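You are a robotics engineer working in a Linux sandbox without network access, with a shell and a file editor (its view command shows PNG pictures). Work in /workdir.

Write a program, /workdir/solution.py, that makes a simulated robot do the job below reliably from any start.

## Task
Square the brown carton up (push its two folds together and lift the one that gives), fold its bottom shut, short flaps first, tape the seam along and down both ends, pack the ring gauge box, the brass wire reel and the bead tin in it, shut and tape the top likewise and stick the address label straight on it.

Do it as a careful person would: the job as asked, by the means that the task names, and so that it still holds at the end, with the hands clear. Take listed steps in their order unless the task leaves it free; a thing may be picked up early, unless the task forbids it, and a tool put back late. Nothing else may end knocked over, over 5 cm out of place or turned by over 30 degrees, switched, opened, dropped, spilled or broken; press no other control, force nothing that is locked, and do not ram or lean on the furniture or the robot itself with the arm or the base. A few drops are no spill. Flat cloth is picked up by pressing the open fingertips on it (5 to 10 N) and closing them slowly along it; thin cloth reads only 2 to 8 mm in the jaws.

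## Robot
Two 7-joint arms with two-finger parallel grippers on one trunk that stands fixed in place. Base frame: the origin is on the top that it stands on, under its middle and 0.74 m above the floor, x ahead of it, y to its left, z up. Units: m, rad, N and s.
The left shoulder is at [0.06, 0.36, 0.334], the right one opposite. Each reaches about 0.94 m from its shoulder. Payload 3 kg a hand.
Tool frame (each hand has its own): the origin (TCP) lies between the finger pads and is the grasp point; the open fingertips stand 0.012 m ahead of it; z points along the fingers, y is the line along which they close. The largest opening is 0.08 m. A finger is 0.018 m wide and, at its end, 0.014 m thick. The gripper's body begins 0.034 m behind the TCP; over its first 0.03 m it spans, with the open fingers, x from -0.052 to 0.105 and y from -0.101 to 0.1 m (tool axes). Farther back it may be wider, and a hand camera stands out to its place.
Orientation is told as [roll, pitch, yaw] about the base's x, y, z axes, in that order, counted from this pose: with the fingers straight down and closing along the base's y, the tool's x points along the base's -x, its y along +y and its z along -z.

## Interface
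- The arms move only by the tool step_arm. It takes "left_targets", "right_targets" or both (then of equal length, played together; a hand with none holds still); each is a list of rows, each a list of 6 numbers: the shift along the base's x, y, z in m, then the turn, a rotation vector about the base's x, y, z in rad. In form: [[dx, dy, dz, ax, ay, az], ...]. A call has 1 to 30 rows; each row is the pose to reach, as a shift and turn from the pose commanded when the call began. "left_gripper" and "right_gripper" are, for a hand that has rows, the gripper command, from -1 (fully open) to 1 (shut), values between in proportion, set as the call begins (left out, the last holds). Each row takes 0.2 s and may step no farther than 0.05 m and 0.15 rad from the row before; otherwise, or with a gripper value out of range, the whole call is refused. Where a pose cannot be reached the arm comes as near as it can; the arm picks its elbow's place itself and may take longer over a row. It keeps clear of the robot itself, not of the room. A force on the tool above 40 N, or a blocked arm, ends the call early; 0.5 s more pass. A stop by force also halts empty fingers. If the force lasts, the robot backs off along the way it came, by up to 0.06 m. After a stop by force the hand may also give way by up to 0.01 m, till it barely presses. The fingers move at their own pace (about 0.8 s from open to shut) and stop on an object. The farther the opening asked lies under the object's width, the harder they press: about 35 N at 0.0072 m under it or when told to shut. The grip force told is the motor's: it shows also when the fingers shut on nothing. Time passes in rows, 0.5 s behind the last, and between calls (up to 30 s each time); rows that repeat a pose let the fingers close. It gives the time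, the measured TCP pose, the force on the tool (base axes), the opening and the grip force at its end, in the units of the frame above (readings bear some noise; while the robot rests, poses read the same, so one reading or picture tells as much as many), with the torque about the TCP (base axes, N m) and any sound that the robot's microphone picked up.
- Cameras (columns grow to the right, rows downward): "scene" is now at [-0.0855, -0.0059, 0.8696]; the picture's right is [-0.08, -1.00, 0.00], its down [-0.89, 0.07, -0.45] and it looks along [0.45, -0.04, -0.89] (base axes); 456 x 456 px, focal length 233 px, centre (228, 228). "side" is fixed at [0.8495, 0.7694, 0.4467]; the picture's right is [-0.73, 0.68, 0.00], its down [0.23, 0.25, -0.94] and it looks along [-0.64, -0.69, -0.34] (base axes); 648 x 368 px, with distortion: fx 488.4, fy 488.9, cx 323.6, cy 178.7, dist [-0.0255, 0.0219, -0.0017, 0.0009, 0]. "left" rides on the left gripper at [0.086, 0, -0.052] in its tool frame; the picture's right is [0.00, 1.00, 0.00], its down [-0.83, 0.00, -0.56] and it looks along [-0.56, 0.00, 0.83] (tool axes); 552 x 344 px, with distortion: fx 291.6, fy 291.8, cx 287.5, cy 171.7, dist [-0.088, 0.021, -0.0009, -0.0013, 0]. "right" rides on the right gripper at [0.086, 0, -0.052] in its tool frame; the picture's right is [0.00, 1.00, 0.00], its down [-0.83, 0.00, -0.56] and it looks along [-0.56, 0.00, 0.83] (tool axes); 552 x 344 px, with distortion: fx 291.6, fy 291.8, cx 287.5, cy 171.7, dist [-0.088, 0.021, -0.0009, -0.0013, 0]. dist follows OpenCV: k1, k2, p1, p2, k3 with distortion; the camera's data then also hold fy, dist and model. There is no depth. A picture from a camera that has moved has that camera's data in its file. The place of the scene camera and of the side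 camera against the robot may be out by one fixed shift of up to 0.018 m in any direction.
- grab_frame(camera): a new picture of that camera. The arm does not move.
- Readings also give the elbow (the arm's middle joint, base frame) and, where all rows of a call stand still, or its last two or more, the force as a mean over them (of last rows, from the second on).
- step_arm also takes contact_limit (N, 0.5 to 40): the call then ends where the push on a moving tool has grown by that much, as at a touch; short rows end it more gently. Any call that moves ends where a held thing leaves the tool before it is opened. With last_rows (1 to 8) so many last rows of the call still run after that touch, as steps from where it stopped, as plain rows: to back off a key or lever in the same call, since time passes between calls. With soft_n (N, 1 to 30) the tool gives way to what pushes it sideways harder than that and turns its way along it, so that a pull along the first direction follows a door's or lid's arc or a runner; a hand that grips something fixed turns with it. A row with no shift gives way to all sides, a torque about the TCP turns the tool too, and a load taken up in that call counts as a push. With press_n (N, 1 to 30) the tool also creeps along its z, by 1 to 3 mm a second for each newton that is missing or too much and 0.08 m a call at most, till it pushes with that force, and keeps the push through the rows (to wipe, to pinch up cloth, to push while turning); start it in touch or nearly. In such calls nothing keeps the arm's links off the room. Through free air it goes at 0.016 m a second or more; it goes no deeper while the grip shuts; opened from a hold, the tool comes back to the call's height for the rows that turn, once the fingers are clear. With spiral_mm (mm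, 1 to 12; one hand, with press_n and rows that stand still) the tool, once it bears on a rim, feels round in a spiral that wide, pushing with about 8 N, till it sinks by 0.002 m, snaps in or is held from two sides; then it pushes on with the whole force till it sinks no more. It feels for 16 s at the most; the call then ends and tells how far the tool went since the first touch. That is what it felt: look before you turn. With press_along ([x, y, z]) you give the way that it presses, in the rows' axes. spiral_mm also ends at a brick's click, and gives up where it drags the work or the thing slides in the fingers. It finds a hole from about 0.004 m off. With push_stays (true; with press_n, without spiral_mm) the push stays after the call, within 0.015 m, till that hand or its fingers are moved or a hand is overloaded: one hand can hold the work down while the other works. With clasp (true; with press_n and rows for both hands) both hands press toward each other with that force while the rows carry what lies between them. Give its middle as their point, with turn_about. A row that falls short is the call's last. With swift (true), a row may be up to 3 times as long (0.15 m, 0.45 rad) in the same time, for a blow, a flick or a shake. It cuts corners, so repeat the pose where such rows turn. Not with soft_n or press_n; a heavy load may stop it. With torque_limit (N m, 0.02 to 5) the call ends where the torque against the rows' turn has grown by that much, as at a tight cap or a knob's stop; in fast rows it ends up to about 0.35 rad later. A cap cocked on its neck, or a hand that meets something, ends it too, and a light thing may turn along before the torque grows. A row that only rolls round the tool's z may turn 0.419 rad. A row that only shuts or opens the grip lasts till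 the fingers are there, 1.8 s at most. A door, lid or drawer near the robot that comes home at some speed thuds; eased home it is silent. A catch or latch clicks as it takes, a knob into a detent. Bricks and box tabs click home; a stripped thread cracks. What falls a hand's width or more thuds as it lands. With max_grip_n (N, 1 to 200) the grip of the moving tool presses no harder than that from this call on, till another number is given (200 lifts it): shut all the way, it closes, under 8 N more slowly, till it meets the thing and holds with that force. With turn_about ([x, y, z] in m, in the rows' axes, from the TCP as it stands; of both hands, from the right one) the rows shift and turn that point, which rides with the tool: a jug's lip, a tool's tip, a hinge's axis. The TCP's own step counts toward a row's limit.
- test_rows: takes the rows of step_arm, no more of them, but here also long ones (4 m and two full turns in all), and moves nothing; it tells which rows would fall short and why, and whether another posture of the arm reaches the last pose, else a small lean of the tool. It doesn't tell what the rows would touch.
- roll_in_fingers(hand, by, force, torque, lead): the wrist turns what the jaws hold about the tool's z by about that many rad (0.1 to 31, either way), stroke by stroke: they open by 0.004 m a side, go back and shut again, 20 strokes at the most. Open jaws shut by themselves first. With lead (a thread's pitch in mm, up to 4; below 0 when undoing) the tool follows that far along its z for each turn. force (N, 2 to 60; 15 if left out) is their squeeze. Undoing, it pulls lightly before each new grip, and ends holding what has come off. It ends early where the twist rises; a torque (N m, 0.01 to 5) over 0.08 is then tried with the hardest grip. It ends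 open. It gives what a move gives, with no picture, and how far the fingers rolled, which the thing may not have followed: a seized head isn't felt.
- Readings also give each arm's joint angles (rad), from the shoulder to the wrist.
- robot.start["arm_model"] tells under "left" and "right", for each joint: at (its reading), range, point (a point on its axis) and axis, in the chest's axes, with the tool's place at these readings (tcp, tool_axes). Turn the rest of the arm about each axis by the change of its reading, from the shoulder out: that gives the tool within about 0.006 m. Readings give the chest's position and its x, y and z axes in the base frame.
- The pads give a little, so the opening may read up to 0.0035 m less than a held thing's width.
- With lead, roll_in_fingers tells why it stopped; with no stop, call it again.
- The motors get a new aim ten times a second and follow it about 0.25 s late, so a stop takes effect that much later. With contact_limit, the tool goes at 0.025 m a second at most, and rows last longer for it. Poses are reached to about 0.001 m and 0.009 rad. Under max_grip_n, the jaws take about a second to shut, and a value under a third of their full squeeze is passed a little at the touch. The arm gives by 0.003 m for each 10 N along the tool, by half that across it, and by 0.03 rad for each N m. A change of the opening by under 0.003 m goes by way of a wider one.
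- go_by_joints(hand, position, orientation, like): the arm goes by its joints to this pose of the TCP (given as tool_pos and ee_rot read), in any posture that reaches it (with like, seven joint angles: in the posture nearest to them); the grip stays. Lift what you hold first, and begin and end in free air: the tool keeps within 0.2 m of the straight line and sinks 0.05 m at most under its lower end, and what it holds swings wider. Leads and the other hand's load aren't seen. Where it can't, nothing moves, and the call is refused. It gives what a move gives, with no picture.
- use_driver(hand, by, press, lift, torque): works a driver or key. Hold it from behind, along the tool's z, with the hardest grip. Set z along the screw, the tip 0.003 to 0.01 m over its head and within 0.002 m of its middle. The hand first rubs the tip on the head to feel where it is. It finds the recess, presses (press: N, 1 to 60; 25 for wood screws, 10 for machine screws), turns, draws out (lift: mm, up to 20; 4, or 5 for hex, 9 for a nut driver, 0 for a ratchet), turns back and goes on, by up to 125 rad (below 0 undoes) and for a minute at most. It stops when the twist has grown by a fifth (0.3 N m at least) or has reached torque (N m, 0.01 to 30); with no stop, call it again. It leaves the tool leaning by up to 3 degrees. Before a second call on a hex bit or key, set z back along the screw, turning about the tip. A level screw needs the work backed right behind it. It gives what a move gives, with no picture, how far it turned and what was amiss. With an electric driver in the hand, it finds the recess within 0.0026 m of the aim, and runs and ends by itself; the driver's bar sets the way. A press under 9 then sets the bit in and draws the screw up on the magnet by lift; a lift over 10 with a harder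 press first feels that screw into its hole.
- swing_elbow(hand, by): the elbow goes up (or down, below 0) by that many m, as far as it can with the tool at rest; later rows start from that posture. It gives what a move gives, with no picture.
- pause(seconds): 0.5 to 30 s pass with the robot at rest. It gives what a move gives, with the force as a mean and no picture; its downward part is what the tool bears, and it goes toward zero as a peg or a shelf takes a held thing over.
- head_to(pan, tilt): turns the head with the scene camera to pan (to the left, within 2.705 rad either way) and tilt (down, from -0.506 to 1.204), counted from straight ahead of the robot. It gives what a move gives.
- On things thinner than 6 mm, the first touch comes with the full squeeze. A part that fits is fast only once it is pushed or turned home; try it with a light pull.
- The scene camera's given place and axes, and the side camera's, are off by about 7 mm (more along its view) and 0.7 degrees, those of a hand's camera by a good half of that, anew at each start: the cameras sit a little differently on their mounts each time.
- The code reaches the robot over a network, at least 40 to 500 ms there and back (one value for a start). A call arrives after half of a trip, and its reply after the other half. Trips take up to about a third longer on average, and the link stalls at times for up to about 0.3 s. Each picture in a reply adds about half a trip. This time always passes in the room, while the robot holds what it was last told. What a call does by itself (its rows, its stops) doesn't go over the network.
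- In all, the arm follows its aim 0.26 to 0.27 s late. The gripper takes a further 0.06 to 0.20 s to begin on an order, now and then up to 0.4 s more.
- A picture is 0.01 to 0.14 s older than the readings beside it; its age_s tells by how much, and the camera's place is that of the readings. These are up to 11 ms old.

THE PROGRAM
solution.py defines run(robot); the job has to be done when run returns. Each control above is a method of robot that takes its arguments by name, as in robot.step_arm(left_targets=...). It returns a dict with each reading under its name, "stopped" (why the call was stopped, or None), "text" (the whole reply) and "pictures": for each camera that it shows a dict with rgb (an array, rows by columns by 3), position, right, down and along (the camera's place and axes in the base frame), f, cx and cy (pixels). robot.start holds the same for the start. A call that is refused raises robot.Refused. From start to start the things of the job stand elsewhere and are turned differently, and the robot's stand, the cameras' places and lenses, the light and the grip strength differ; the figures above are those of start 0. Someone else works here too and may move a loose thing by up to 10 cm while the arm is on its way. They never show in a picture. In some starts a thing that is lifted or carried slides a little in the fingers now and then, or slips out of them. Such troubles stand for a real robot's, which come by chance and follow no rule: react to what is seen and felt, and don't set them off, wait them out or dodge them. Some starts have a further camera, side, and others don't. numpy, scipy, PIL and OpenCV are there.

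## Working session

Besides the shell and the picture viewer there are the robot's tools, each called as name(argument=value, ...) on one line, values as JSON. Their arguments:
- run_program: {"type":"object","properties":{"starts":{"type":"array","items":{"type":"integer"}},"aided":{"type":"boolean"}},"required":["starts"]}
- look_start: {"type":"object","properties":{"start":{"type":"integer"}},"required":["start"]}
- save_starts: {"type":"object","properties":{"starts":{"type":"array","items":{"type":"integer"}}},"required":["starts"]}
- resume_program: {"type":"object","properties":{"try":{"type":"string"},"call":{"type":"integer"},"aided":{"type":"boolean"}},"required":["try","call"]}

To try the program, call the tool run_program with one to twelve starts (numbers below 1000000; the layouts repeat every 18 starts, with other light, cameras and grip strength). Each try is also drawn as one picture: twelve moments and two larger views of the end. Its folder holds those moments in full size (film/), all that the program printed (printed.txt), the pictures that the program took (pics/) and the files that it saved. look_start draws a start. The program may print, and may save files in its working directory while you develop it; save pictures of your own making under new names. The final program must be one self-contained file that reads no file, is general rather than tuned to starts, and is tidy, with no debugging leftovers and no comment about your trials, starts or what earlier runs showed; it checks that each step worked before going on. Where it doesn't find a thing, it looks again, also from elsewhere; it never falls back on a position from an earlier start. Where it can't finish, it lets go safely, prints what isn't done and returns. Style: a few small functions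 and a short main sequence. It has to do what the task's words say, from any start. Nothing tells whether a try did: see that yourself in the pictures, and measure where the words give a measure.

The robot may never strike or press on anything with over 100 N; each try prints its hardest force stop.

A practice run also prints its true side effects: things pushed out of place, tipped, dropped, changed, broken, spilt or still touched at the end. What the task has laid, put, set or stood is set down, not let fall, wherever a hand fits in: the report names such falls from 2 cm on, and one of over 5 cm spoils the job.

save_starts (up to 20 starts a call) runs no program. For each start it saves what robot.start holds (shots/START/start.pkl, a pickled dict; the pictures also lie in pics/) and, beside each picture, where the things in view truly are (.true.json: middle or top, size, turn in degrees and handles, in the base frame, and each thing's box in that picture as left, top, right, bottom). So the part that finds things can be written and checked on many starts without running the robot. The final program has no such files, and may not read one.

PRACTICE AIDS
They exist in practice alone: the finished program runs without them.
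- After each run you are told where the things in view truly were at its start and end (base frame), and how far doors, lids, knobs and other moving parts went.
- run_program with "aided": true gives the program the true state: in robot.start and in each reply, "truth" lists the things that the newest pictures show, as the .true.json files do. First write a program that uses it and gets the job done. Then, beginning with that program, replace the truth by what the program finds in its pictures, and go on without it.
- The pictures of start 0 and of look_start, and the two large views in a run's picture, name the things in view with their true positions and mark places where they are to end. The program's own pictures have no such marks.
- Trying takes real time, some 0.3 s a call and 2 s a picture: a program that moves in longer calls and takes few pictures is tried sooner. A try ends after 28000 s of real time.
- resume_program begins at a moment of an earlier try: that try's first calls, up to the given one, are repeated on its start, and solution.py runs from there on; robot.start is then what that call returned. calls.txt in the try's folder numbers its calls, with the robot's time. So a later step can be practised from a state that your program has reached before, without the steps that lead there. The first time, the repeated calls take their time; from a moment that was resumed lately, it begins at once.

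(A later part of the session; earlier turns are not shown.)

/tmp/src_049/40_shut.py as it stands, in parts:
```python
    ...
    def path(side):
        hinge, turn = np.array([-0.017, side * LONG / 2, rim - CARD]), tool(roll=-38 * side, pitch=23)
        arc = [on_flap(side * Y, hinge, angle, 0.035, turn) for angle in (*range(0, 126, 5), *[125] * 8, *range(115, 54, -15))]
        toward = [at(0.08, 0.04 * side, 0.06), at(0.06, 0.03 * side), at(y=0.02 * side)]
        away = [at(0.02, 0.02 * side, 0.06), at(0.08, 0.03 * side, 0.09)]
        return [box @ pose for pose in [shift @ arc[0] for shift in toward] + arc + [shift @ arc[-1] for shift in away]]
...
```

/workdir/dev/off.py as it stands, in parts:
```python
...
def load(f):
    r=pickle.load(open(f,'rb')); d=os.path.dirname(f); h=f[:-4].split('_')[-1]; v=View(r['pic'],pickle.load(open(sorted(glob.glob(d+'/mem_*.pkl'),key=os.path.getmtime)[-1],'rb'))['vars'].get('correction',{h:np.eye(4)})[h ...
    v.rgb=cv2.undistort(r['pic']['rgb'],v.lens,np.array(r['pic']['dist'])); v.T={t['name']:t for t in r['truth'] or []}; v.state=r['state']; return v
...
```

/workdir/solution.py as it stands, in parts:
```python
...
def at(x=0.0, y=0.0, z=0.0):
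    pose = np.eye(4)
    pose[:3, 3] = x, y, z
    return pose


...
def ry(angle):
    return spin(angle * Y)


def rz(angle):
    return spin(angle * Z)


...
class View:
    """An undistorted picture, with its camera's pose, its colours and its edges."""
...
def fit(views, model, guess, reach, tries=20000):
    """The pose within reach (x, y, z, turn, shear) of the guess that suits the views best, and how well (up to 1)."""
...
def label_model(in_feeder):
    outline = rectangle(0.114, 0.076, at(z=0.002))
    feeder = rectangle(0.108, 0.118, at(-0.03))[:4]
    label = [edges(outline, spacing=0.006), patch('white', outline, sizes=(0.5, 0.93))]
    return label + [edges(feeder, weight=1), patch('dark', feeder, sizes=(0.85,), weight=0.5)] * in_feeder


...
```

run_program(starts=[174,175,176,177,178,179,180,181,182,185])

```text
start 174: the program ran to its end; ended at 1107 s after 373 calls; force stops 0; side effects: none; picture: runs/067_start174/film.png
truly, at the start (base frame, m): brown carton middle [0.161, 0.104, 0.002], turned 56.0 degrees; ring gauge box middle [0.215, -0.108, 0.019], turned 2.0 degrees; brown carton inside top [0.198, 0.079, 0.079], turned 56.0 degrees; brass wire reel middle [0.176, -0.194, 0.017], turned 2.0 degrees; bead tin middle [0.261, -0.192, 0.018], turned 2.0 degrees; address label middle [0.038, -0.181, 0.075], turned 84.0 degrees; brown carton back bottom flap middle [0.318, 0.178, 0.011], turned to 0.0 degrees (shut 90.0, open 0.0); brown carton right bottom flap middle [0.332, 0.205, 0.004], turned to -0.0 degrees (shut 90.0, open 0.0); brown carton back wall middle [0.244, 0.228, 0.011], turned to 178.0 degrees (shut 90.0, open 0.0); picking tray middle [0.216, -0.153, 0.006], turned 2.0 degrees; brown carton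 front bottom flap middle [0.234, 0.054, 0.002], turned to 0.0 degrees (shut 90.0, open 0.0); brown carton left bottom flap middle [0.214, 0.031, 0.008], turned to 0.0 degrees (shut 90.0, open 0.0)
truly, at the end (base frame, m): brown carton middle [0.212, 0.158, 0.053], turned 80.0 degrees; ring gauge box middle [0.307, 0.14, 0.019], turned 168.0 degrees; brown carton inside top [0.288, 0.145, 0.008], turned 80.0 degrees; brass wire reel middle [0.329, 0.135, 0.047], turned 62.0 degrees; bead tin middle [0.273, 0.145, 0.048], turned 111.0 degrees; address label middle [0.317, 0.122, 0.105], turned -11.0 degrees; brown carton right top flap middle [0.302, 0.215, 0.099], turned to 89.9 degrees (shut 90.0, open 0.0); brown carton right wall middle [0.307, 0.253, 0.052], turned to 87.6 degrees (shut 90.0, open 0.0); red tape gun middle [0.149, 0.538, 0.029], turned -162.0 degrees
truly, parts that move: brown carton back bottom flap turns from 90 (shut) to 0 (open) degrees: 0 at the start, -1.9 to 90.3 on the way, 90 at the end; brown carton right bottom flap turns from 90 (shut) to 0 (open) degrees: -0 at the start, -0 to 113.8 on the way, 89.7 at the end; brown carton back wall turns from 90 (shut) to 0 (open) degrees: 178 at the start, 45 to 178 on the way, 92.4 at the end; brown carton front bottom flap turns from 90 (shut) to 0 (open) degrees: 0 at the start, 0 to 90.3 on the way, 90 at the end; brown carton left bottom flap turns from 90 (shut) to 0 (open) degrees: 0 at the start, 0 to 114.9 on the way, 89.7 at the end; brown carton back top flap turns from 90 (shut) to 0 (open) degrees: 0 at the start, -129.3 to 90.3 on the way, 90.2 at the end; brown carton left wall turns from 90 (shut) to 0 (open) degrees: 2 at the start, 2 to 135 on the way, 87.6 at the end;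 brown carton front top flap turns from 90 (shut) to 0 (open) degrees: 0 at the start, -2.4 to 90.3 on the way, 90.1 at the end
the carton is packed, taped and labelled

start 175: the program ran to its end; ended at 987 s after 366 calls; force stops 0; side effects: none; picture: runs/067_start175/film.png
truly, at the start (base frame, m): brown carton middle [0.153, 0.143, 0.002], turned 96.0 degrees; ring gauge box middle [0.213, -0.097, 0.019], turned -18.0 degrees; brown carton inside top [0.197, 0.148, 0.079], turned 96.0 degrees; brass wire reel middle [0.147, -0.165, 0.017], turned -18.0 degrees; bead tin middle [0.228, -0.192, 0.018], turned -18.0 degrees; address label middle [0.008, -0.171, 0.075], turned 67.0 degrees; brown carton front bottom flap middle [0.241, 0.153, 0.002], turned to 0.0 degrees (shut 90.0, open 0.0); brown carton back bottom flap middle [0.225, 0.302, 0.011], turned to 0.0 degrees (shut 90.0, open 0.0); brown carton left bottom flap middle [0.241, 0.122, 0.008], turned to 0.0 degrees (shut 90.0, open 0.0)
truly, at the end (base frame, m): brown carton middle [0.162, 0.161, 0.053], turned 79.0 degrees; ring gauge box middle [0.252, 0.142, 0.019], turned 167.0 degrees; brown carton inside top [0.237, 0.146, 0.008], turned 79.0 degrees; brass wire reel middle [0.277, 0.138, 0.047], turned 120.0 degrees; bead tin middle [0.225, 0.147, 0.048], turned 81.0 degrees; address label middle [0.268, 0.131, 0.105], turned -12.0 degrees; brown carton right top flap middle [0.252, 0.217, 0.099], turned to 89.9 degrees (shut 90.0, open 0.0); brown carton right wall middle [0.257, 0.255, 0.052], turned to 87.5 degrees (shut 90.0, open 0.0)
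truly, parts that move: brown carton front bottom flap turns from 90 (shut) to 0 (open) degrees: 0 at the start, -0.2 to 90.3 on the way, 90 at the end; brown carton back bottom flap turns from 90 (shut) to 0 (open) degrees: 0 at the start, -2.1 to 90.3 on the way, 90 at the end; brown carton left bottom flap turns from 90 (shut) to 0 (open) degrees: 0 at the start, 0 to 114 on the way, 89.7 at the end; brown carton back wall turns from 90 (shut) to 0 (open) degrees: 178 at the start, 45 to 178 on the way, 92.5 at the end; brown carton left wall turns from 90 (shut) to 0 (open) degrees: 2 at the start, 2 to 135 on the way, 87.5 at the end; brown carton back top flap turns from 90 (shut) to 0 (open) degrees: 0 at the start, -128.9 to 90.3 on the way, 90.2 at the end; brown carton left top flap turns from 90 (shut) to 0 (open) degrees: 0 at the start, 0 to 113 on the way, 89.9 at the end; brown carton front top flap turns from 90 (shut) to 0 (open) degrees: 0 at the start, -2.4 to 90.3 on the way, 90.2 at the end
the carton is packed, taped and labelled

start 176: the program ran to its end; ended at 1007 s after 394 calls; force stops 0; side effects: none; picture: runs/067_start176/film.png
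truly, at the start (base frame, m): ring gauge box middle [0.238, -0.187, 0.019], turned 60.0 degrees; brown carton inside top [0.299, 0.135, 0.079], turned 90.0 degrees; brass wire reel middle [0.29, -0.266, 0.017], turned 60.0 degrees; bead tin middle [0.334, -0.192, 0.018], turned 60.0 degrees; address label middle [0.08, -0.13, 0.075], turned 90.0 degrees; brown carton back bottom flap middle [0.343, 0.285, 0.011], turned to 0.0 degrees (shut 90.0, open 0.0); brown carton right bottom flap middle [0.339, 0.315, 0.004], turned to -0.0 degrees (shut 90.0, open 0.0); brown carton front bottom flap middle [0.343, 0.135, 0.002], turned to 0.0 degrees (shut 90.0, open 0.0); brown carton left bottom flap middle [0.339, 0.105, 0.008], turned to 0.0 degrees (shut 90.0, open 0.0); brown carton back wall middle [0.254, 0.285, 0.011], turned to 178.0 degrees (shut 90.0, open 0.0); brown carton right wall middle [0.254, 0.315, 0.004], turned to 2.0 degrees (shut 90.0, open 0.0); brown carton left wall middle [0.254, 0.105, 0.008], turned to 2.0 degrees (shut 90.0, open 0.0); brown carton back top flap middle [0.165, 0.285, 0.011], turned to 0.0 degrees (shut 90.0, open 0.0); brown carton right top flap middle [0.169, 0.315, 0.004], turned to -0.0 degrees (shut 90.0, open 0.0); brown carton front top flap middle [0.165, 0.135, 0.002], turned to 0.0 degrees (shut 90.0, open 0.0); brown carton left top flap middle [0.169, 0.105, 0.008], turned to 0.0 degrees (shut 90.0, open 0.0)
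truly, at the end (base frame, m): brown carton middle [0.223, 0.147, 0.053], turned 81.0 degrees; ring gauge box middle [0.321, 0.131, 0.019], turned 170.0 degrees; brown carton inside top [0.299, 0.135, 0.008], turned 81.0 degrees; brass wire reel middle [0.347, 0.124, 0.047], turned -177.0 degrees; bead tin middle [0.284, 0.137, 0.048], turned -174.0 degrees; address label middle [0.331, 0.116, 0.105], turned -9.0 degrees; red tape gun middle [0.217, 0.542, 0.029], turned -170.0 degrees; brown carton right top flap middle [0.312, 0.206, 0.099], turned to 89.9 degrees (shut 90.0, open 0.0); brown carton right wall middle [0.316, 0.243, 0.052], turned to 87.6 degrees (shut 90.0, open 0.0)
truly, parts that move: brown carton back bottom flap turns from 90 (shut) to 0 (open) degrees: 0 at the start, -0.9 to 90.3 on the way, 89.9 at the end; brown carton right bottom flap turns from 90 (shut) to 0 (open) degrees: -0 at the start, -0 to 117.9 on the way, 89.7 at the end; brown carton front bottom flap turns from 90 (shut) to 0 (open) degrees: 0 at the start, 0 to 90.3 on the way, 89.9 at the end; brown carton left bottom flap turns from 90 (shut) to 0 (open) degrees: 0 at the start, 0 to 112.6 on the way, 89.7 at the end; brown carton back wall turns from 90 (shut) to 0 (open) degrees: 178 at the start, 45 to 178 on the way, 92.4 at the end; brown carton right wall turns from 90 (shut) to 0 (open) degrees: 2 at the start, 2 to 135 on the way, 87.6 at the end; brown carton left wall turns from 90 (shut) to 0 (open) degrees: 2 at the start, 2 to 135 on the way, 87.6 at the end; brown carton back top flap turns from 90 (shut) to 0 (open) degrees: 0 at the start, -128.3 to 90.3 on the way, 90.2 at the end
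the carton is packed, taped and labelled

start 177: the program ran to its end; ended at 1089 s after 396 calls; force stops 0; side effects: none; picture: runs/067_start177/film.png
truly, at the start (base frame, m): brown carton middle [0.21, 0.103, 0.002], turned 90.0 degrees; ring gauge box middle [0.209, -0.179, 0.019], turned 77.0 degrees; brown carton inside top [0.255, 0.103, 0.079], turned 90.0 degrees; brass wire reel middle [0.283, -0.239, 0.017], turned 77.0 degrees; bead tin middle [0.302, -0.155, 0.018], turned 77.0 degrees; address label middle [0.08, -0.13, 0.075], turned 90.0 degrees; brown carton back bottom flap middle [0.299, 0.253, 0.011], turned to 0.0 degrees (shut 90.0, open 0.0); brown carton right bottom flap middle [0.295, 0.283, 0.004], turned to -0.0 degrees (shut 90.0, open 0.0); brown carton front bottom flap middle [0.299, 0.103, 0.002], turned to 0.0 degrees (shut 90.0, open 0.0); brown carton left bottom flap middle [0.295, 0.073, 0.008], turned to 0.0 degrees (shut 90.0, open 0.0); brown carton back wall middle [0.21, 0.253, 0.011], turned to 178.0 degrees (shut 90.0, open 0.0); brown carton left wall middle [0.21, 0.073, 0.008], turned to 2.0 degrees (shut 90.0, open 0.0)
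truly, at the end (base frame, m): brown carton middle [0.22, 0.154, 0.053], turned 80.0 degrees; ring gauge box middle [0.311, 0.136, 0.019], turned 169.0 degrees; brown carton inside top [0.295, 0.141, 0.008], turned 80.0 degrees; brass wire reel middle [0.341, 0.132, 0.047], turned -157.0 degrees; bead tin middle [0.288, 0.141, 0.048], turned -173.0 degrees; address label middle [0.324, 0.117, 0.105], turned -11.0 degrees; red tape gun middle [0.217, 0.542, 0.029], turned -170.0 degrees; brown carton right top flap middle [0.309, 0.212, 0.099], turned to 89.9 degrees (shut 90.0, open 0.0); brown carton right wall middle [0.314, 0.249, 0.052], turned to 87.6 degrees (shut 90.0, open 0.0)
truly, parts that move: brown carton back bottom flap turns from 90 (shut) to 0 (open) degrees: 0 at the start, -2.2 to 90.3 on the way, 90 at the end; brown carton right bottom flap turns from 90 (shut) to 0 (open) degrees: -0 at the start, -0 to 114.9 on the way, 89.7 at the end; brown carton front bottom flap turns from 90 (shut) to 0 (open) degrees: 0 at the start, 0 to 90.3 on the way, 90 at the end; brown carton left bottom flap turns from 90 (shut) to 0 (open) degrees: 0 at the start, 0 to 117.5 on the way, 89.7 at the end; brown carton back wall turns from 90 (shut) to 0 (open) degrees: 178 at the start, 45 to 178 on the way, 92.4 at the end; brown carton left wall turns from 90 (shut) to 0 (open) degrees: 2 at the start, 2 to 135 on the way, 87.6 at the end; brown carton back top flap turns from 90 (shut) to 0 (open) degrees: 0 at the start, -131.2 to 90.3 on the way, 90.2 at the end; brown carton front top flap turns from 90 (shut) to 0 (open) degrees: 0 at the start, -1.2 to 90.3 on the way, 90.2 at the end
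the carton is packed, taped and labelled

start 178: the program ran to its end; ended at 1055 s after 363 calls; force stops 0; side effects: none; picture: runs/067_start178/film.png
truly, at the start (base frame, m): brown carton middle [0.204, 0.135, 0.002], turned 90.0 degrees; ring gauge box middle [0.304, -0.124, 0.019], turned -107.0 degrees; brown carton inside top [0.249, 0.135, 0.079], turned 90.0 degrees; brass wire reel middle [0.235, -0.059, 0.017], turned -107.0 degrees; bead tin middle [0.21, -0.141, 0.018], turned -107.0 degrees; address label middle [0.03, -0.13, 0.075], turned 90.0 degrees; picking tray middle [0.261, -0.111, 0.006], turned -107.0 degrees; brown carton back bottom flap middle [0.293, 0.285, 0.011], turned to 0.0 degrees (shut 90.0, open 0.0); brown carton front bottom flap middle [0.293, 0.135, 0.002], turned to 0.0 degrees (shut 90.0, open 0.0); brown carton left bottom flap middle [0.289, 0.105, 0.008], turned to 0.0 degrees (shut 90.0, open 0.0)
truly, at the end (base frame, m): brown carton middle [0.215, 0.163, 0.053], turned 80.0 degrees; ring gauge box middle [0.312, 0.142, 0.019], turned -9.0 degrees; brown carton inside top [0.29, 0.149, 0.008], turned 80.0 degrees; brass wire reel middle [0.337, 0.139, 0.047], turned -7.0 degrees; bead tin middle [0.28, 0.149, 0.048], turned 7.0 degrees; address label middle [0.32, 0.125, 0.105], turned -11.0 degrees; brown carton right top flap middle [0.305, 0.219, 0.099], turned to 89.9 degrees (shut 90.0, open 0.0); brown carton right wall middle [0.31, 0.257, 0.053], turned to 87.6 degrees (shut 90.0, open 0.0); red tape gun middle [0.164, 0.541, 0.029], turned -171.0 degrees; brown carton back top flap middle [0.33, 0.148, 0.103], turned to 90.2 degrees (shut 90.0, open 0.0)
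truly, parts that move: brown carton back bottom flap turns from 90 (shut) to 0 (open) degrees: 0 at the start, -1.9 to 90.3 on the way, 89.9 at the end; brown carton front bottom flap turns from 90 (shut) to 0 (open) degrees: 0 at the start, -0.9 to 90.3 on the way, 89.9 at the end; brown carton left bottom flap turns from 90 (shut) to 0 (open) degrees: 0 at the start, 0 to 115.9 on the way, 89.7 at the end; brown carton back wall turns from 90 (shut) to 0 (open) degrees: 178 at the start, 45 to 178 on the way, 92.4 at the end; brown carton left wall turns from 90 (shut) to 0 (open) degrees: 2 at the start, 2 to 135 on the way, 87.6 at the end; brown carton back top flap turns from 90 (shut) to 0 (open) degrees: 0 at the start, -128.6 to 90.3 on the way, 90.2 at the end; brown carton front top flap turns from 90 (shut) to 0 (open) degrees: 0 at the start, -1.7 to 90.3 on the way, 90.1 at the end; brown carton left top flap turns from 90 (shut) to 0 (open) degrees: 0 at the start, -0.7 to 115.3 on the way, 89.9 at the end
the carton is packed, taped and labelled

start 179: the program ran to its end; ended at 1044 s after 362 calls; force stops 0; side effects: none; picture: runs/067_start179/film.png
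truly, at the start (base frame, m): brown carton middle [0.254, 0.135, 0.002], turned 90.0 degrees; ring gauge box middle [0.249, -0.134, 0.019], turned 85.0 degrees; brown carton inside top [0.299, 0.135, 0.079], turned 90.0 degrees; brass wire reel middle [0.33, -0.184, 0.017], turned 85.0 degrees; bead tin middle [0.338, -0.098, 0.018], turned 85.0 degrees; address label middle [0.08, -0.13, 0.075], turned 90.0 degrees; brown carton back bottom flap middle [0.343, 0.285, 0.011], turned to 0.0 degrees (shut 90.0, open 0.0); brown carton right bottom flap middle [0.339, 0.315, 0.004], turned to -0.0 degrees (shut 90.0, open 0.0); brown carton front bottom flap middle [0.343, 0.135, 0.002], turned to 0.0 degrees (shut 90.0, open 0.0); brown carton left bottom flap middle [0.339, 0.105, 0.008], turned to 0.0 degrees (shut 90.0, open 0.0); brown carton back wall middle [0.254, 0.285, 0.011], turned to 178.0 degrees (shut 90.0, open 0.0); brown carton left wall middle [0.254, 0.105, 0.008], turned to 2.0 degrees (shut 90.0, open 0.0)
truly, at the end (base frame, m): brown carton middle [0.215, 0.157, 0.053], turned 79.0 degrees; ring gauge box middle [0.306, 0.14, 0.019], turned 169.0 degrees; brown carton inside top [0.291, 0.143, 0.008], turned 79.0 degrees; brass wire reel middle [0.335, 0.135, 0.047], turned -166.0 degrees; bead tin middle [0.281, 0.146, 0.048], turned -166.0 degrees; address label middle [0.319, 0.117, 0.105], turned -10.0 degrees; red tape gun middle [0.217, 0.541, 0.029], turned -170.0 degrees; brown carton right top flap middle [0.306, 0.213, 0.099], turned to 89.9 degrees (shut 90.0, open 0.0); brown carton right wall middle [0.312, 0.251, 0.052], turned to 87.5 degrees (shut 90.0, open 0.0)
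truly, parts that move: brown carton back bottom flap turns from 90 (shut) to 0 (open) degrees: 0 at the start, -1.7 to 90.3 on the way, 90 at the end; brown carton right bottom flap turns from 90 (shut) to 0 (open) degrees: -0 at the start, -0 to 116.3 on the way, 89.7 at the end; brown carton front bottom flap turns from 90 (shut) to 0 (open) degrees: 0 at the start, 0 to 90.3 on the way, 90 at the end; brown carton left bottom flap turns from 90 (shut) to 0 (open) degrees: 0 at the start, 0 to 118.1 on the way, 89.7 at the end; brown carton back wall turns from 90 (shut) to 0 (open) degrees: 178 at the start, 45 to 178 on the way, 92.5 at the end; brown carton left wall turns from 90 (shut) to 0 (open) degrees: 2 at the start, 2 to 135 on the way, 87.5 at the end; brown carton back top flap turns from 90 (shut) to 0 (open) degrees: 0 at the start, -129.1 to 90.3 on the way, 90.2 at the end; brown carton front top flap turns from 90 (shut) to 0 (open) degrees: 0 at the start, -2.3 to 90.3 on the way, 90.2 at the end
the carton is packed, taped and labelled

start 180: the program ran to its end; ended at 981 s after 362 calls; force stops 0; side effects: none; picture: runs/067_start180/film.png
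truly, at the start (base frame, m): brown carton middle [0.254, 0.135, 0.002], turned 90.0 degrees; ring gauge box middle [0.359, -0.137, 0.019], turned -79.0 degrees; brown carton inside top [0.299, 0.135, 0.079], turned 90.0 degrees; brass wire reel middle [0.268, -0.113, 0.017], turned -79.0 degrees; bead tin middle [0.284, -0.197, 0.018], turned -79.0 degrees; address label middle [0.08, -0.13, 0.075], turned 90.0 degrees; brown carton back bottom flap middle [0.343, 0.285, 0.011], turned to 0.0 degrees (shut 90.0, open 0.0); brown carton right bottom flap middle [0.339, 0.315, 0.004], turned to -0.0 degrees (shut 90.0, open 0.0); brown carton front bottom flap middle [0.343, 0.135, 0.002], turned to 0.0 degrees (shut 90.0, open 0.0); brown carton left bottom flap middle [0.339, 0.105, 0.008], turned to 0.0 degrees (shut 90.0, open 0.0); brown carton back wall middle [0.254, 0.285, 0.011], turned to 178.0 degrees (shut 90.0, open 0.0)
truly, at the end (base frame, m): brown carton middle [0.216, 0.161, 0.053], turned 79.0 degrees; ring gauge box middle [0.311, 0.141, 0.019], turned -11.0 degrees; brown carton inside top [0.291, 0.146, 0.008], turned 79.0 degrees; brass wire reel middle [0.335, 0.138, 0.047], turned 15.0 degrees; bead tin middle [0.277, 0.15, 0.048], turned 30.0 degrees; address label middle [0.32, 0.123, 0.105], turned -11.0 degrees; red tape gun middle [0.214, 0.541, 0.029], turned -170.0 degrees; brown carton right top flap middle [0.306, 0.217, 0.099], turned to 89.9 degrees (shut 90.0, open 0.0); brown carton right wall middle [0.312, 0.254, 0.052], turned to 87.6 degrees (shut 90.0, open 0.0)
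truly, parts that move: brown carton back bottom flap turns from 90 (shut) to 0 (open) degrees: 0 at the start, -1.2 to 90.3 on the way, 90 at the end; brown carton right bottom flap turns from 90 (shut) to 0 (open) degrees: -0 at the start, -0 to 121.8 on the way, 89.7 at the end; brown carton front bottom flap turns from 90 (shut) to 0 (open) degrees: 0 at the start, 0 to 90.3 on the way, 89.9 at the end; brown carton left bottom flap turns from 90 (shut) to 0 (open) degrees: 0 at the start, 0 to 111 on the way, 89.7 at the end; brown carton back wall turns from 90 (shut) to 0 (open) degrees: 178 at the start, 45 to 178 on the way, 92.4 at the end; brown carton back top flap turns from 90 (shut) to 0 (open) degrees: 0 at the start, -128.3 to 90.3 on the way, 90.2 at the end; brown carton left wall turns from 90 (shut) to 0 (open) degrees: 2 at the start, 2 to 135 on the way, 87.6 at the end; brown carton front top flap turns from 90 (shut) to 0 (open) degrees: 0 at the start, -2.3 to 90.3 on the way, 90.2 at the end
the carton is packed, taped and labelled

start 181: the program ran to its end; ended at 973 s after 363 calls; force stops 0; side effects: none; picture: runs/067_start181/film.png
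truly, at the start (base frame, m): ring gauge box middle [0.325, -0.152, 0.019], turned -4.0 degrees; brown carton inside top [0.299, 0.135, 0.079], turned 90.0 degrees; brass wire reel middle [0.277, -0.234, 0.017], turned -4.0 degrees; bead tin middle [0.363, -0.24, 0.018], turned -4.0 degrees; address label middle [0.08, -0.13, 0.075], turned 90.0 degrees; brown carton back bottom flap middle [0.343, 0.285, 0.011], turned to 0.0 degrees (shut 90.0, open 0.0); brown carton front bottom flap middle [0.343, 0.135, 0.002], turned to 0.0 degrees (shut 90.0, open 0.0); brown carton left bottom flap middle [0.339, 0.105, 0.008], turned to 0.0 degrees (shut 90.0, open 0.0); brown carton back wall middle [0.254, 0.285, 0.011], turned to 178.0 degrees (shut 90.0, open 0.0); brown carton left wall middle [0.254, 0.105, 0.008], turned to 2.0 degrees (shut 90.0, open 0.0)
truly, at the end (base frame, m): brown carton middle [0.213, 0.166, 0.053], turned 79.0 degrees; ring gauge box middle [0.307, 0.149, 0.019], turned 169.0 degrees; brown carton inside top [0.288, 0.151, 0.008], turned 79.0 degrees; brass wire reel middle [0.33, 0.144, 0.047], turned 121.0 degrees; bead tin middle [0.28, 0.152, 0.048], turned 122.0 degrees; address label middle [0.316, 0.129, 0.105], turned -12.0 degrees; red tape gun middle [0.216, 0.541, 0.029], turned -170.0 degrees; brown carton right top flap middle [0.303, 0.221, 0.099], turned to 89.9 degrees (shut 90.0, open 0.0); brown carton right wall middle [0.309, 0.259, 0.052], turned to 87.5 degrees (shut 90.0, open 0.0); brown carton back top flap middle [0.328, 0.15, 0.103], turned to 90.2 degrees (shut 90.0, open 0.0)
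truly, parts that move: brown carton back bottom flap turns from 90 (shut) to 0 (open) degrees: 0 at the start, -2.2 to 90.3 on the way, 90 at the end; brown carton front bottom flap turns from 90 (shut) to 0 (open) degrees: 0 at the start, 0 to 90.3 on the way, 90 at the end; brown carton left bottom flap turns from 90 (shut) to 0 (open) degrees: 0 at the start, 0 to 115.3 on the way, 89.7 at the end; brown carton back wall turns from 90 (shut) to 0 (open) degrees: 178 at the start, 45 to 178 on the way, 92.5 at the end; brown carton left wall turns from 90 (shut) to 0 (open) degrees: 2 at the start, 2 to 135 on the way, 87.5 at the end; brown carton back top flap turns from 90 (shut) to 0 (open) degrees: 0 at the start, -127.5 to 90.3 on the way, 90.2 at the end; brown carton front top flap turns from 90 (shut) to 0 (open) degrees: 0 at the start, -2.4 to 90.3 on the way, 90.2 at the end; brown carton left top flap turns from 90 (shut) to 0 (open) degrees: 0 at the start, 0 to 115 on the way, 89.9 at the end
the carton is packed, taped and labelled

start 182: the program ran to its end; ended at 985 s after 367 calls; force stops 0; side effects: none; picture: runs/067_start182/film.png
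truly, at the start (base frame, m): ring gauge box middle [0.299, -0.213, 0.019], turned -76.0 degrees; brown carton inside top [0.299, 0.135, 0.079], turned 90.0 degrees; brass wire reel middle [0.206, -0.193, 0.017], turned -76.0 degrees; bead tin middle [0.227, -0.276, 0.018], turned -76.0 degrees; address label middle [0.08, -0.13, 0.075], turned 90.0 degrees; brown carton front bottom flap middle [0.343, 0.135, 0.002], turned to 0.0 degrees (shut 90.0, open 0.0); brown carton left bottom flap middle [0.339, 0.105, 0.008], turned to 0.0 degrees (shut 90.0, open 0.0); brown carton back bottom flap middle [0.343, 0.285, 0.011], turned to 0.0 degrees (shut 90.0, open 0.0); brown carton right bottom flap middle [0.339, 0.315, 0.004], turned to -0.0 degrees (shut 90.0, open 0.0); brown carton left wall middle [0.254, 0.105, 0.008], turned to 2.0 degrees (shut 90.0, open 0.0); brown carton back wall middle [0.254, 0.285, 0.011], turned to 178.0 degrees (shut 90.0, open 0.0); brown carton right wall middle [0.254, 0.315, 0.004], turned to 2.0 degrees (shut 90.0, open 0.0)
truly, at the end (base frame, m): brown carton middle [0.217, 0.161, 0.053], turned 80.0 degrees; ring gauge box middle [0.304, 0.144, 0.019], turned -11.0 degrees; brown carton inside top [0.292, 0.148, 0.008], turned 80.0 degrees; brass wire reel middle [0.331, 0.141, 0.047], turned 63.0 degrees; bead tin middle [0.271, 0.151, 0.048], turned 64.0 degrees; address label middle [0.322, 0.13, 0.105], turned -10.0 degrees; red tape gun middle [0.214, 0.541, 0.029], turned -170.0 degrees; brown carton right top flap middle [0.306, 0.219, 0.099], turned to 89.9 degrees (shut 90.0, open 0.0); brown carton right wall middle [0.311, 0.256, 0.052], turned to 87.6 degrees (shut 90.0, open 0.0)
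truly, parts that move: brown carton front bottom flap turns from 90 (shut) to 0 (open) degrees: 0 at the start, -1.1 to 90.3 on the way, 90 at the end; brown carton left bottom flap turns from 90 (shut) to 0 (open) degrees: 0 at the start, 0 to 118.9 on the way, 89.7 at the end; brown carton back bottom flap turns from 90 (shut) to 0 (open) degrees: 0 at the start, -2.1 to 90.3 on the way, 90 at the end; brown carton right bottom flap turns from 90 (shut) to 0 (open) degrees: -0 at the start, -0 to 109.4 on the way, 89.7 at the end; brown carton left wall turns from 90 (shut) to 0 (open) degrees: 2 at the start, 2 to 135 on the way, 87.6 at the end; brown carton back wall turns from 90 (shut) to 0 (open) degrees: 178 at the start, 45 to 178 on the way, 92.4 at the end; brown carton right wall turns from 90 (shut) to 0 (open) degrees: 2 at the start, 2 to 135 on the way, 87.6 at the end; brown carton back top flap turns from 90 (shut) to 0 (open) degrees: 0 at the start, -130.7 to 90.3 on the way, 90.2 at the end
the carton is packed, taped and labelled

start 185: the program ran to its end; ended at 1229 s after 477 calls; force stops 2, the hardest at 51 N; side effects: kit tray was pushed out of place; kit label is still touched; picture: runs/067_start185/film.png
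truly, at the start (base frame, m): brown carton middle [0.06, 0.162, 0.002], turned 151.0 degrees; ring gauge box middle [0.315, 0.031, 0.019], turned 31.0 degrees; brown carton inside top [0.081, 0.201, 0.079], turned 151.0 degrees; brass wire reel middle [0.322, -0.064, 0.017], turned 31.0 degrees; bead tin middle [0.396, -0.02, 0.018], turned 31.0 degrees; address label middle [0.16, -0.09, 0.075], turned 104.0 degrees; picking tray middle [0.338, -0.008, 0.006], turned 31.0 degrees
truly, at the end (base frame, m): brown carton middle [0.164, 0.13, 0.052], turned 84.0 degrees; ring gauge box middle [0.262, 0.12, 0.019], turned 175.0 degrees; brown carton inside top [0.24, 0.122, 0.008], turned 84.0 degrees; brass wire reel middle [0.286, 0.116, 0.047], turned 73.0 degrees; bead tin middle [0.235, 0.123, 0.048], turned 166.0 degrees; address label middle [0.465, -0.508, 0.315], turned -35.0 degrees; folded purple t-shirt middle [0.588, -0.504, 0.031], turned 136.0 degrees; folded purple t-shirt middle [0.585, -0.513, 0.01], turned 134.0 degrees; picking tray middle [0.373, -0.296, 0.006], turned 14.0 degrees; brown carton right wall middle [0.251, 0.231, 0.052], turned to 87.9 degrees (shut 90.0, open 0.0); brown carton right top flap middle [0.249, 0.193, 0.099], turned to 90.0 degrees (shut 90.0, open 0.0)
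truly, parts that move: brown carton left bottom flap turns from 90 (shut) to 0 (open) degrees: 0 at the start, 0 to 121.2 on the way, 89.7 at the end; brown carton left wall turns from 90 (shut) to 0 (open) degrees: 2 at the start, 2 to 135 on the way, 87.9 at the end; brown carton front bottom flap turns from 90 (shut) to 0 (open) degrees: 0 at the start, 0 to 90.3 on the way, 90 at the end; brown carton left top flap turns from 90 (shut) to 0 (open) degrees: 0 at the start, -0.5 to 108.7 on the way, 90 at the end; brown carton front top flap turns from 90 (shut) to 0 (open) degrees: 0 at the start, -0.9 to 90.3 on the way, 90.3 at the end; brown carton back bottom flap turns from 90 (shut) to 0 (open) degrees: 0 at the start, -1.9 to 90.3 on the way, 90 at the end; brown carton back wall turns from 90 (shut) to 0 (open) degrees: 178 at the start, 45 to 178 on the way, 92.1 at the end; brown carton back top flap turns from 90 (shut) to 0 (open) degrees: 0 at the start, -128.1 to 90.3 on the way, 90.1 at the end
make_room: a move was stopped (right hand): the arm was blocked (forearm on something outside); the commanded pose is now the measured one
pack: a move was stopped in row 6 (right hand): the held thing left the tool; the commanded pose is now the measured one
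stick_label: the label is not in the fingers
stick_label: a move was stopped in row 9 (right hand): the force on the tool passed its limit at 51 N (the readings are from after the stop); the commanded pose is now the measured one
stick_label: a move was stopped in row 9 (right hand): the force on the tool passed its limit at 40 N (the readings are from after the stop); the commanded pose is now the measured one
not done: stick label, put back
```

```bash
cd /workdir/runs; ls 067_start185/pics | grep png | tail -9 | tr '\n' ' '; ls 067_start174/film | tail -4 | tr '\n' ' '; python - <<'E'
from PIL import Image
import glob
im=Image.new('RGB',(1656,1032))
for i,s in enumerate(range(174,183)):
    f=sorted(glob.glob(f'067_start{s}/pics/*_right.png'))[-1]
    im.paste(Image.open(f),(i%3*552,i//3*344))
im.save('/tmp/ends.png')
im=Image.new('RGB',(1656,688))
for i,f in enumerate(sorted(glob.glob('067_start185/pics/*t.png'))[-7:][:6]):
    print(f); im.paste(Image.open(f),(i%3*552,i//3*344))
im.save('/tmp/l185.png')
E
```

```text
501_right.png 503_right.png 505_right.png 507_right.png 518_right.png 520_right.png 522_right.png 524_right.png 526_right.png 08_658s.png 09_868s.png 10_964s.png 11_1107s.png 067_start185/pics/505_right.png
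067_start185/pics/507_right.png
067_start185/pics/518_right.png
067_start185/pics/520_right.png
067_start185/pics/522_right.png
067_start185/pics/524_right.png
```

View /tmp/ends.png

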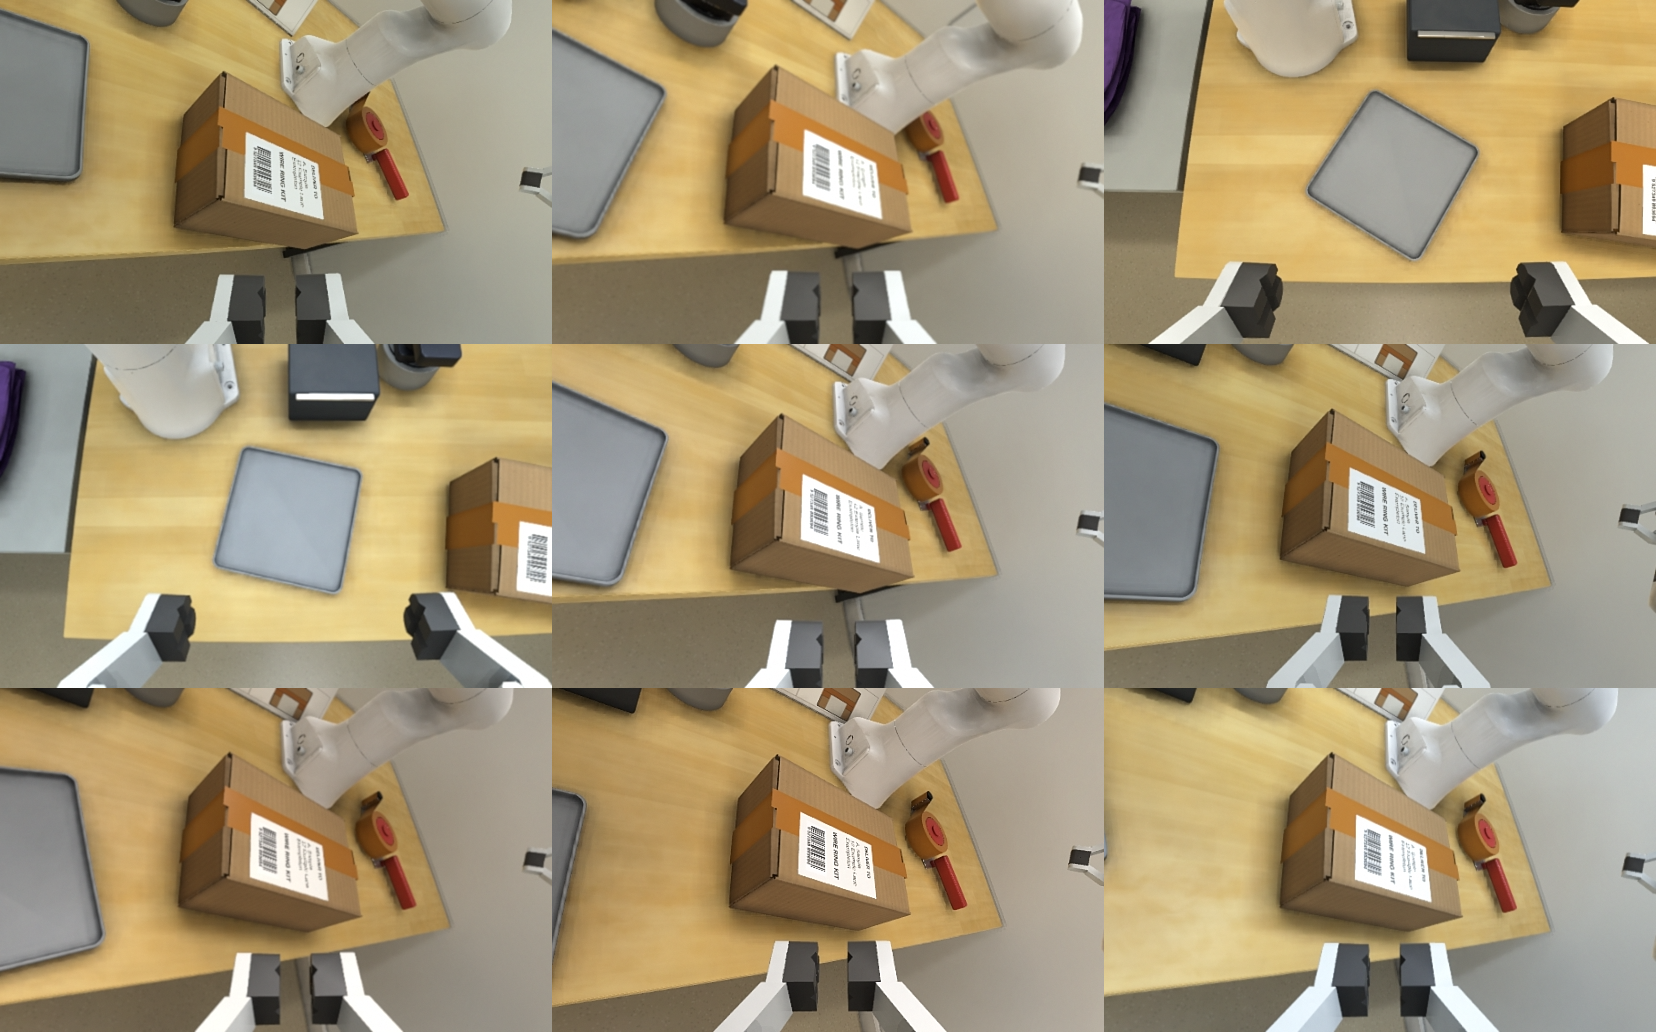

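View /tmp/l185.png

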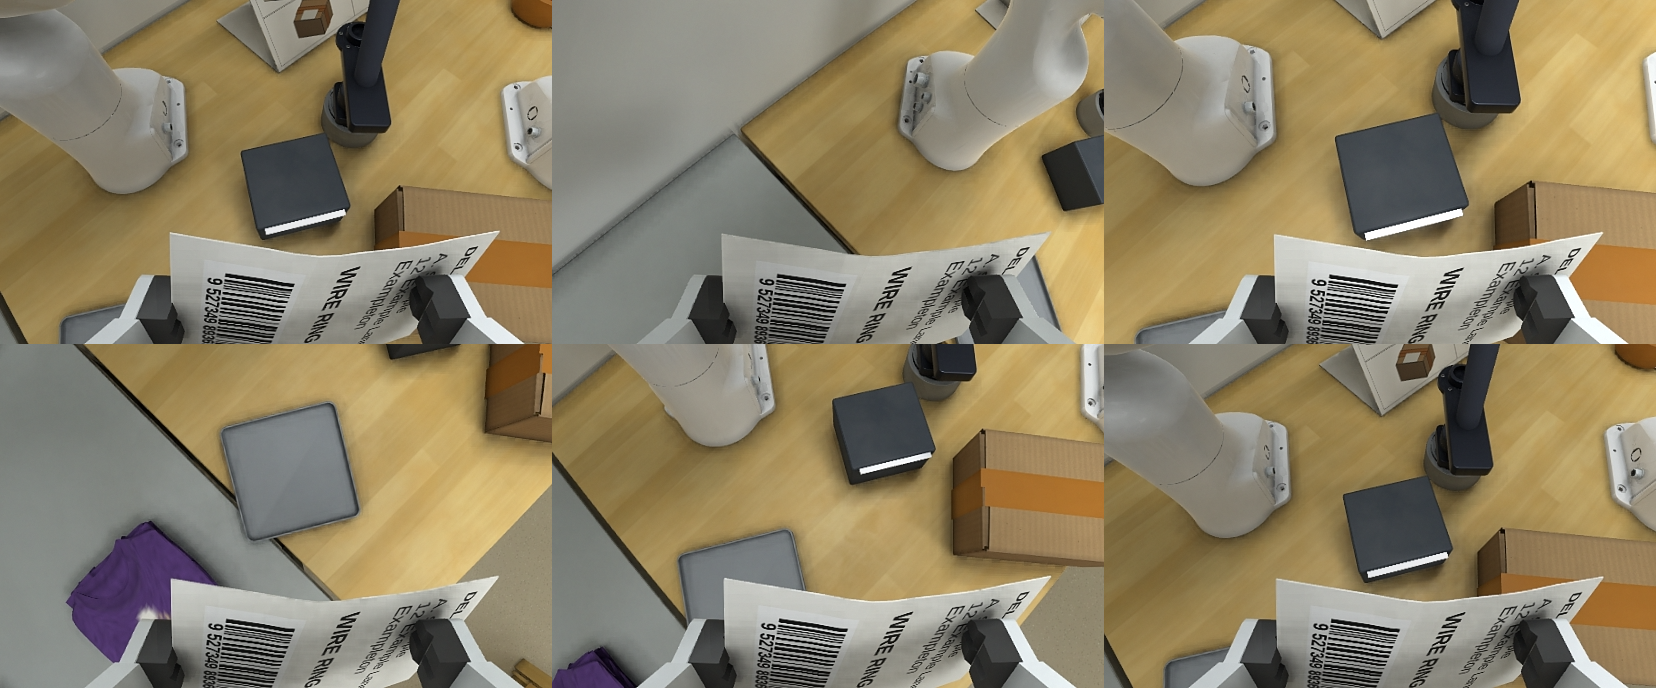

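```bash
cd /workdir/runs; ls 067_start185/pics | grep png | tail -17 | tr '\n' ' '; f=$(ls 067_start185/pics/*_left.png | tail -1); g=$(ls 067_start180/pics/*_left.png | tail -1); echo $f $g; python - $f $g <<'E'
import sys
from PIL import Image
im=Image.new('RGB',(1104,344))
for i,f in enumerate(sys.argv[1:]): im.paste(Image.open(f),(i*552,0))
im.save('/tmp/l.png')
E
cat ${f%.png}.json; cd ..; sed -n '/^class View/,/^    def tones/p' src/20_sight.py | head -40; grep -n "^FOUND" src/*.py; sed -n '/^def fit/,/^def /p;/^def label_model/,/^def /p' src/2*.py
```

```text
425_left.png 429_left.png 474_left.png 475_right.png 478_right.png 482_right.png 490_left.png 499_right.png 501_right.png 503_right.png 505_right.png 507_right.png 518_right.png 520_right.png 522_right.png 524_right.png 526_right.png 067_start185/pics/490_left.png 067_start180/pics/395_left.png
{"position": [0.3382, 0.3979, 0.3224], "right": [0.8679, -0.0927, -0.488], "down": [0.3195, -0.648, 0.6914], "along": [-0.3803, -0.756, -0.5327], "f": 291.6, "cx": 287.5, "cy": 171.7, "fy": 291.8, "dist": [-0.088, 0.021, -0.0009, -0.0013, 0], "model": "radial", "age_s": 0.045}class View:
    """An undistorted picture, with its camera's pose, its colours and its edges."""

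    def __init__(self, picture, correction):
        self.pose = np.eye(4)
        self.pose[:3] = np.column_stack([picture[key] for key in ('right', 'down', 'along', 'position')])
        self.pose = self.pose @ correction
        self.lens = np.array([[picture['f'], 0, picture['cx']], [0, picture.get('fy', picture['f']), picture['cy']], [0, 0, 1]])
        rgb = cv2.undistort(picture['rgb'], self.lens, np.array(picture.get('dist', [0.0] * 5)))
        rgb = cv2.GaussianBlur(rgb.astype(np.float32), (0, 0), 0.8)
        tone = np.log(rgb + 6) @ np.float32([[1, 0, 0], [-1, 1, 1], [0, -1, 0]])
        clipped = rgb[..., 0] > 245
        table = table_tone(tone[~clipped])
        glare = clipped & (tone[..., 1] > table[1] - 0.12)
        tone[glare, :2] = np.maximum(tone[glare, :2], table[:2])
        table = table_tone(tone.reshape(-1, 3))
        self.tone = tone - table
        mixed = rgb @ np.float32([[2, 0, 0], [-2, 2, 1], [0, -2, 0]]) / np.exp(table[2])
        slope = cv2.Sobel(mixed, -1, 1, 0) + 1j * cv2.Sobel(mixed, -1, 0, 1)
        size = np.sqrt((np.abs(slope) ** 2).sum(axis=2)) + 1e-6
        twice = (slope ** 2).sum(axis=2) / size / (1.4 * cv2.GaussianBlur(size, (0, 0), 2.5) + 0.2)
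        self.maps = {('edges', 0): np.dstack([twice.real, twice.imag]).astype(np.float32)}

    def map(self, name, blur):
        if (name, 0) not in self.maps:
            low, high = np.float32(COLOURS[name]).T
            inside = np.minimum(self.tone - low, high - self.tone) / np.float32([0.04, 0.08, 0.2])
            self.maps[name, 0] = np.clip(0.5 + inside, 0, 1).prod(axis=2)
        if (name, blur) not in self.maps:
            self.maps[name, blur] = cv2.GaussianBlur(self.maps[name, 0], (0, 0), blur)
        return self.maps[name, blur]

    def pixels(self, poses, points):
        seen = np.float32(self.lens @ inv(self.pose)[:3] @ poses) @ np.float32(np.c_[points, np.ones(len(points))].T)
        depth = np.maximum(seen[:, 2], 0.01)
        return seen[:, 0] / depth, seen[:, 1] / depth

    def tones(self, pose, points):
src/25_things.py:94:FOUND = 0.4
def fit(views, model, guess, reach, tries=20000):
    """The pose within reach (x, y, z, turn, shear) of the guess that suits the views best, and how well (up to 1)."""
    def poses(steps):
        x, y, z, turn, shear = steps.T
        none = 0 * x
        moves = [[cos(turn + shear), -sin(turn), none, x], [sin(turn + shear), cos(turn), none, y],
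                 [none, none, none + 1, z], [none, none, none, none + 1]]
        return guess @ middle @ np.moveaxis(moves, 2, 0) @ inv(middle)

    points = np.vstack([part[2][:, :3] for part in model])
    middle, radius = at(*points.mean(axis=0)), np.hypot(*points.std(axis=0)[:2])
    pixel = np.linalg.norm(place(guess @ middle) - place(views[0].pose)) / views[0].lens[0, 0]
    stride = pixel * np.array([1, 1, 1, 57 / radius, 57 / radius])
    random, reach = np.random.default_rng(0), np.array(reach)
    steps = random.uniform(-1, 1, (tries, 5)) * reach
    for blur, kept in zip(np.geomspace(min(9, radius / pixel / 4), 0.7, 11), (200, 150, 100, 70, 50, 30, 20, 10, 5, 3, 1)):
        trial = poses(steps)
        scores = sum(part[1] * view.match(trial, part, round(blur, 1)) for part in model for view in views)
        best = steps[np.argsort(-scores)[:kept]]
        noise = random.normal(size=(800, 5)) * random.uniform(0.1, 1, (800, 1)) * stride * blur ** 1.3
        steps = np.clip(np.r_[best, best[random.integers(kept, size=800)] + noise], -reach, reach)
    return poses(best)[0], scores.max() / len(views) / sum(max(part[1], 0) for part in model)


BOARD = at(0.099, 0, 0.003) @ ry(60)


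def finger_model():
def label_model(in_feeder):
    outline = rectangle(0.114, 0.076, at(z=0.002))
    feeder = rectangle(0.108, 0.118, at(-0.03))[:4]
    label = [edges(outline, spacing=0.006), patch('white', outline, sizes=(0.5, 0.93))]
    return label + [edges(feeder, weight=1), patch('dark', feeder, sizes=(0.85,), weight=0.5)] * in_feeder


# Each thing's model, and the height of its frame above the table.
MODELS = {
    'flat carton': (lying_model(*FLAT), 0),
    'shut carton': (standing_model(UPRIGHT, 90, 90, 90, True), 0),
    'leaflet': (leaflet_model(), 0),
    'tape gun': (gun_model(), 0.029),
    'address label': (label_model(True), 0.075),
    'tray': (tray_model(), 0.012),
    **{name: (item_model(name), 0.004 + ITEMS[name][2] / 2) for name in ITEMS},
}
FOUND = 0.4


def middle_of(name):
```

View /tmp/l.png

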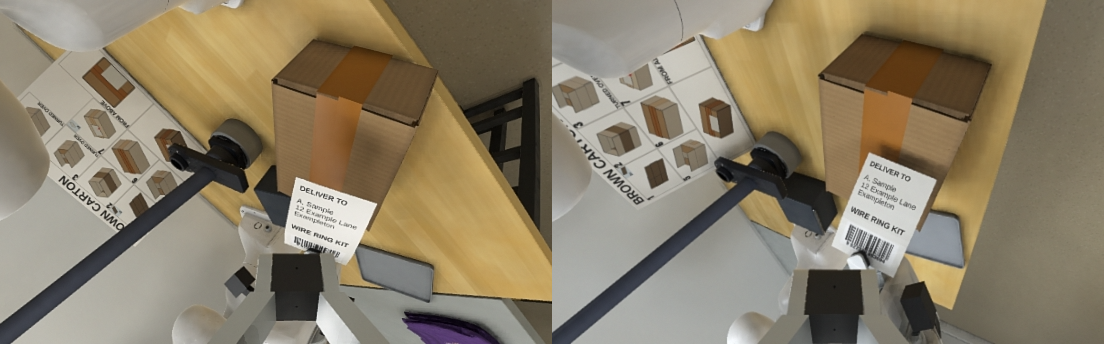

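```bash
cd /workdir; python - <<'E'
import json, glob, numpy as np, solution as S
from PIL import Image
from solution import at,rz,ry
for run,box in (('067_start185',at(.24,.122)@rz(-6)),('067_start180',at(.291,.146)@rz(-11))):
    f=sorted(glob.glob(f'runs/{run}/pics/*_left.png'))[-1]
    p=json.load(open(f[:-4]+'.json')); p['rgb']=np.array(Image.open(f).convert('RGB'))
    v=S.View(p,np.eye(4)); goal=box@at(.033,-.02,S.UPRIGHT)@rz(-90)
    print(run,[(d,round(float(S.fit([v],S.label_model(False),goal@at(.016,0,.1)@ry(-d)@at(-.055),(.02,.02,.02,15,0),4000)[1]),2)) for d in (51,42,35,28,20,12)])
E
python - <<'E'
import glob,os,collections,re
g=collections.defaultdict(list)
for d in glob.glob('/workdir/runs/0*'): g[os.path.basename(d)[:3]].append(d)
prev=None
for k in sorted(g)[-24:]:
    d=g[k][0]; fs=glob.glob(d+'/*.pkl')+glob.glob(d+'/pics/*.png')+glob.glob(d+'/*.*'); t=[os.path.getmtime(f) for f in fs]
    try: last=open(d+'/calls.txt').read().strip().split('\n')[-1]
    except: last=''
    print(k,len(g[k]),os.path.basename(d),round(max(t)-min(t)),last)
E
nproc
```

```text
067_start185 [(51, 0.4), (42, 0.51), (35, 0.54), (28, 0.59), (20, 0.61), (12, 0.73)]
067_start180 [(51, 0.9), (42, 0.9), (35, 0.81), (28, 0.75), (20, 0.62), (12, 0.6)]
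044 8 044_start71 1797992498 107 305.8 s grab_frame
045 8 045_start74 1797994400 42 98.3 s grab_frame
046 8 046_start67 1797995546 144 383.8 s grab_frame
047 1 047_start3 1797996449 19 36.4 s step_arm
048 6 048_start67 1797998356 342 933.9 s grab_frame
049 4 049_start96 1797999482 296 881.5 s step_arm
050 2 050_start7 1798000910 167 313.6 s grab_frame
051 1 051_start7 1798001187 94 152.8 s grab_frame
052 1 052_start7 1798001379 64 111.5 s step_arm
053 1 053_start7 1798001634 79 160.0 s grab_frame
054 2 054_start31 1798002640 414 1004.3 s grab_frame
055 1 055_start3 0 
056 2 056_start119 1798004159 375 915.2 s grab_frame
057 1 057_start121 1798004365 104 167.2 s grab_frame
058 1 058_start121 1798004421 84 164.8 s grab_frame
059 2 059_start4 1798006268 72 124.8 s grab_frame
060 3 060_start3 1798006734 147 293.3 s grab_frame
061 5 061_start14 1798009519 385 975.5 s grab_frame
062 4 062_start3 1798011107 190 421.1 s grab_frame
063 1 063_start5 0 
064 5 064_start3 1798014284 280 680.3 s grab_frame
065 10 065_start157 1798044121 393 994.5 s grab_frame
066 12 066_start166 1798048062 507 1500.3 s step_arm
067 10 067_start177 1798049629 396 1088.6 s step_arm
2
```

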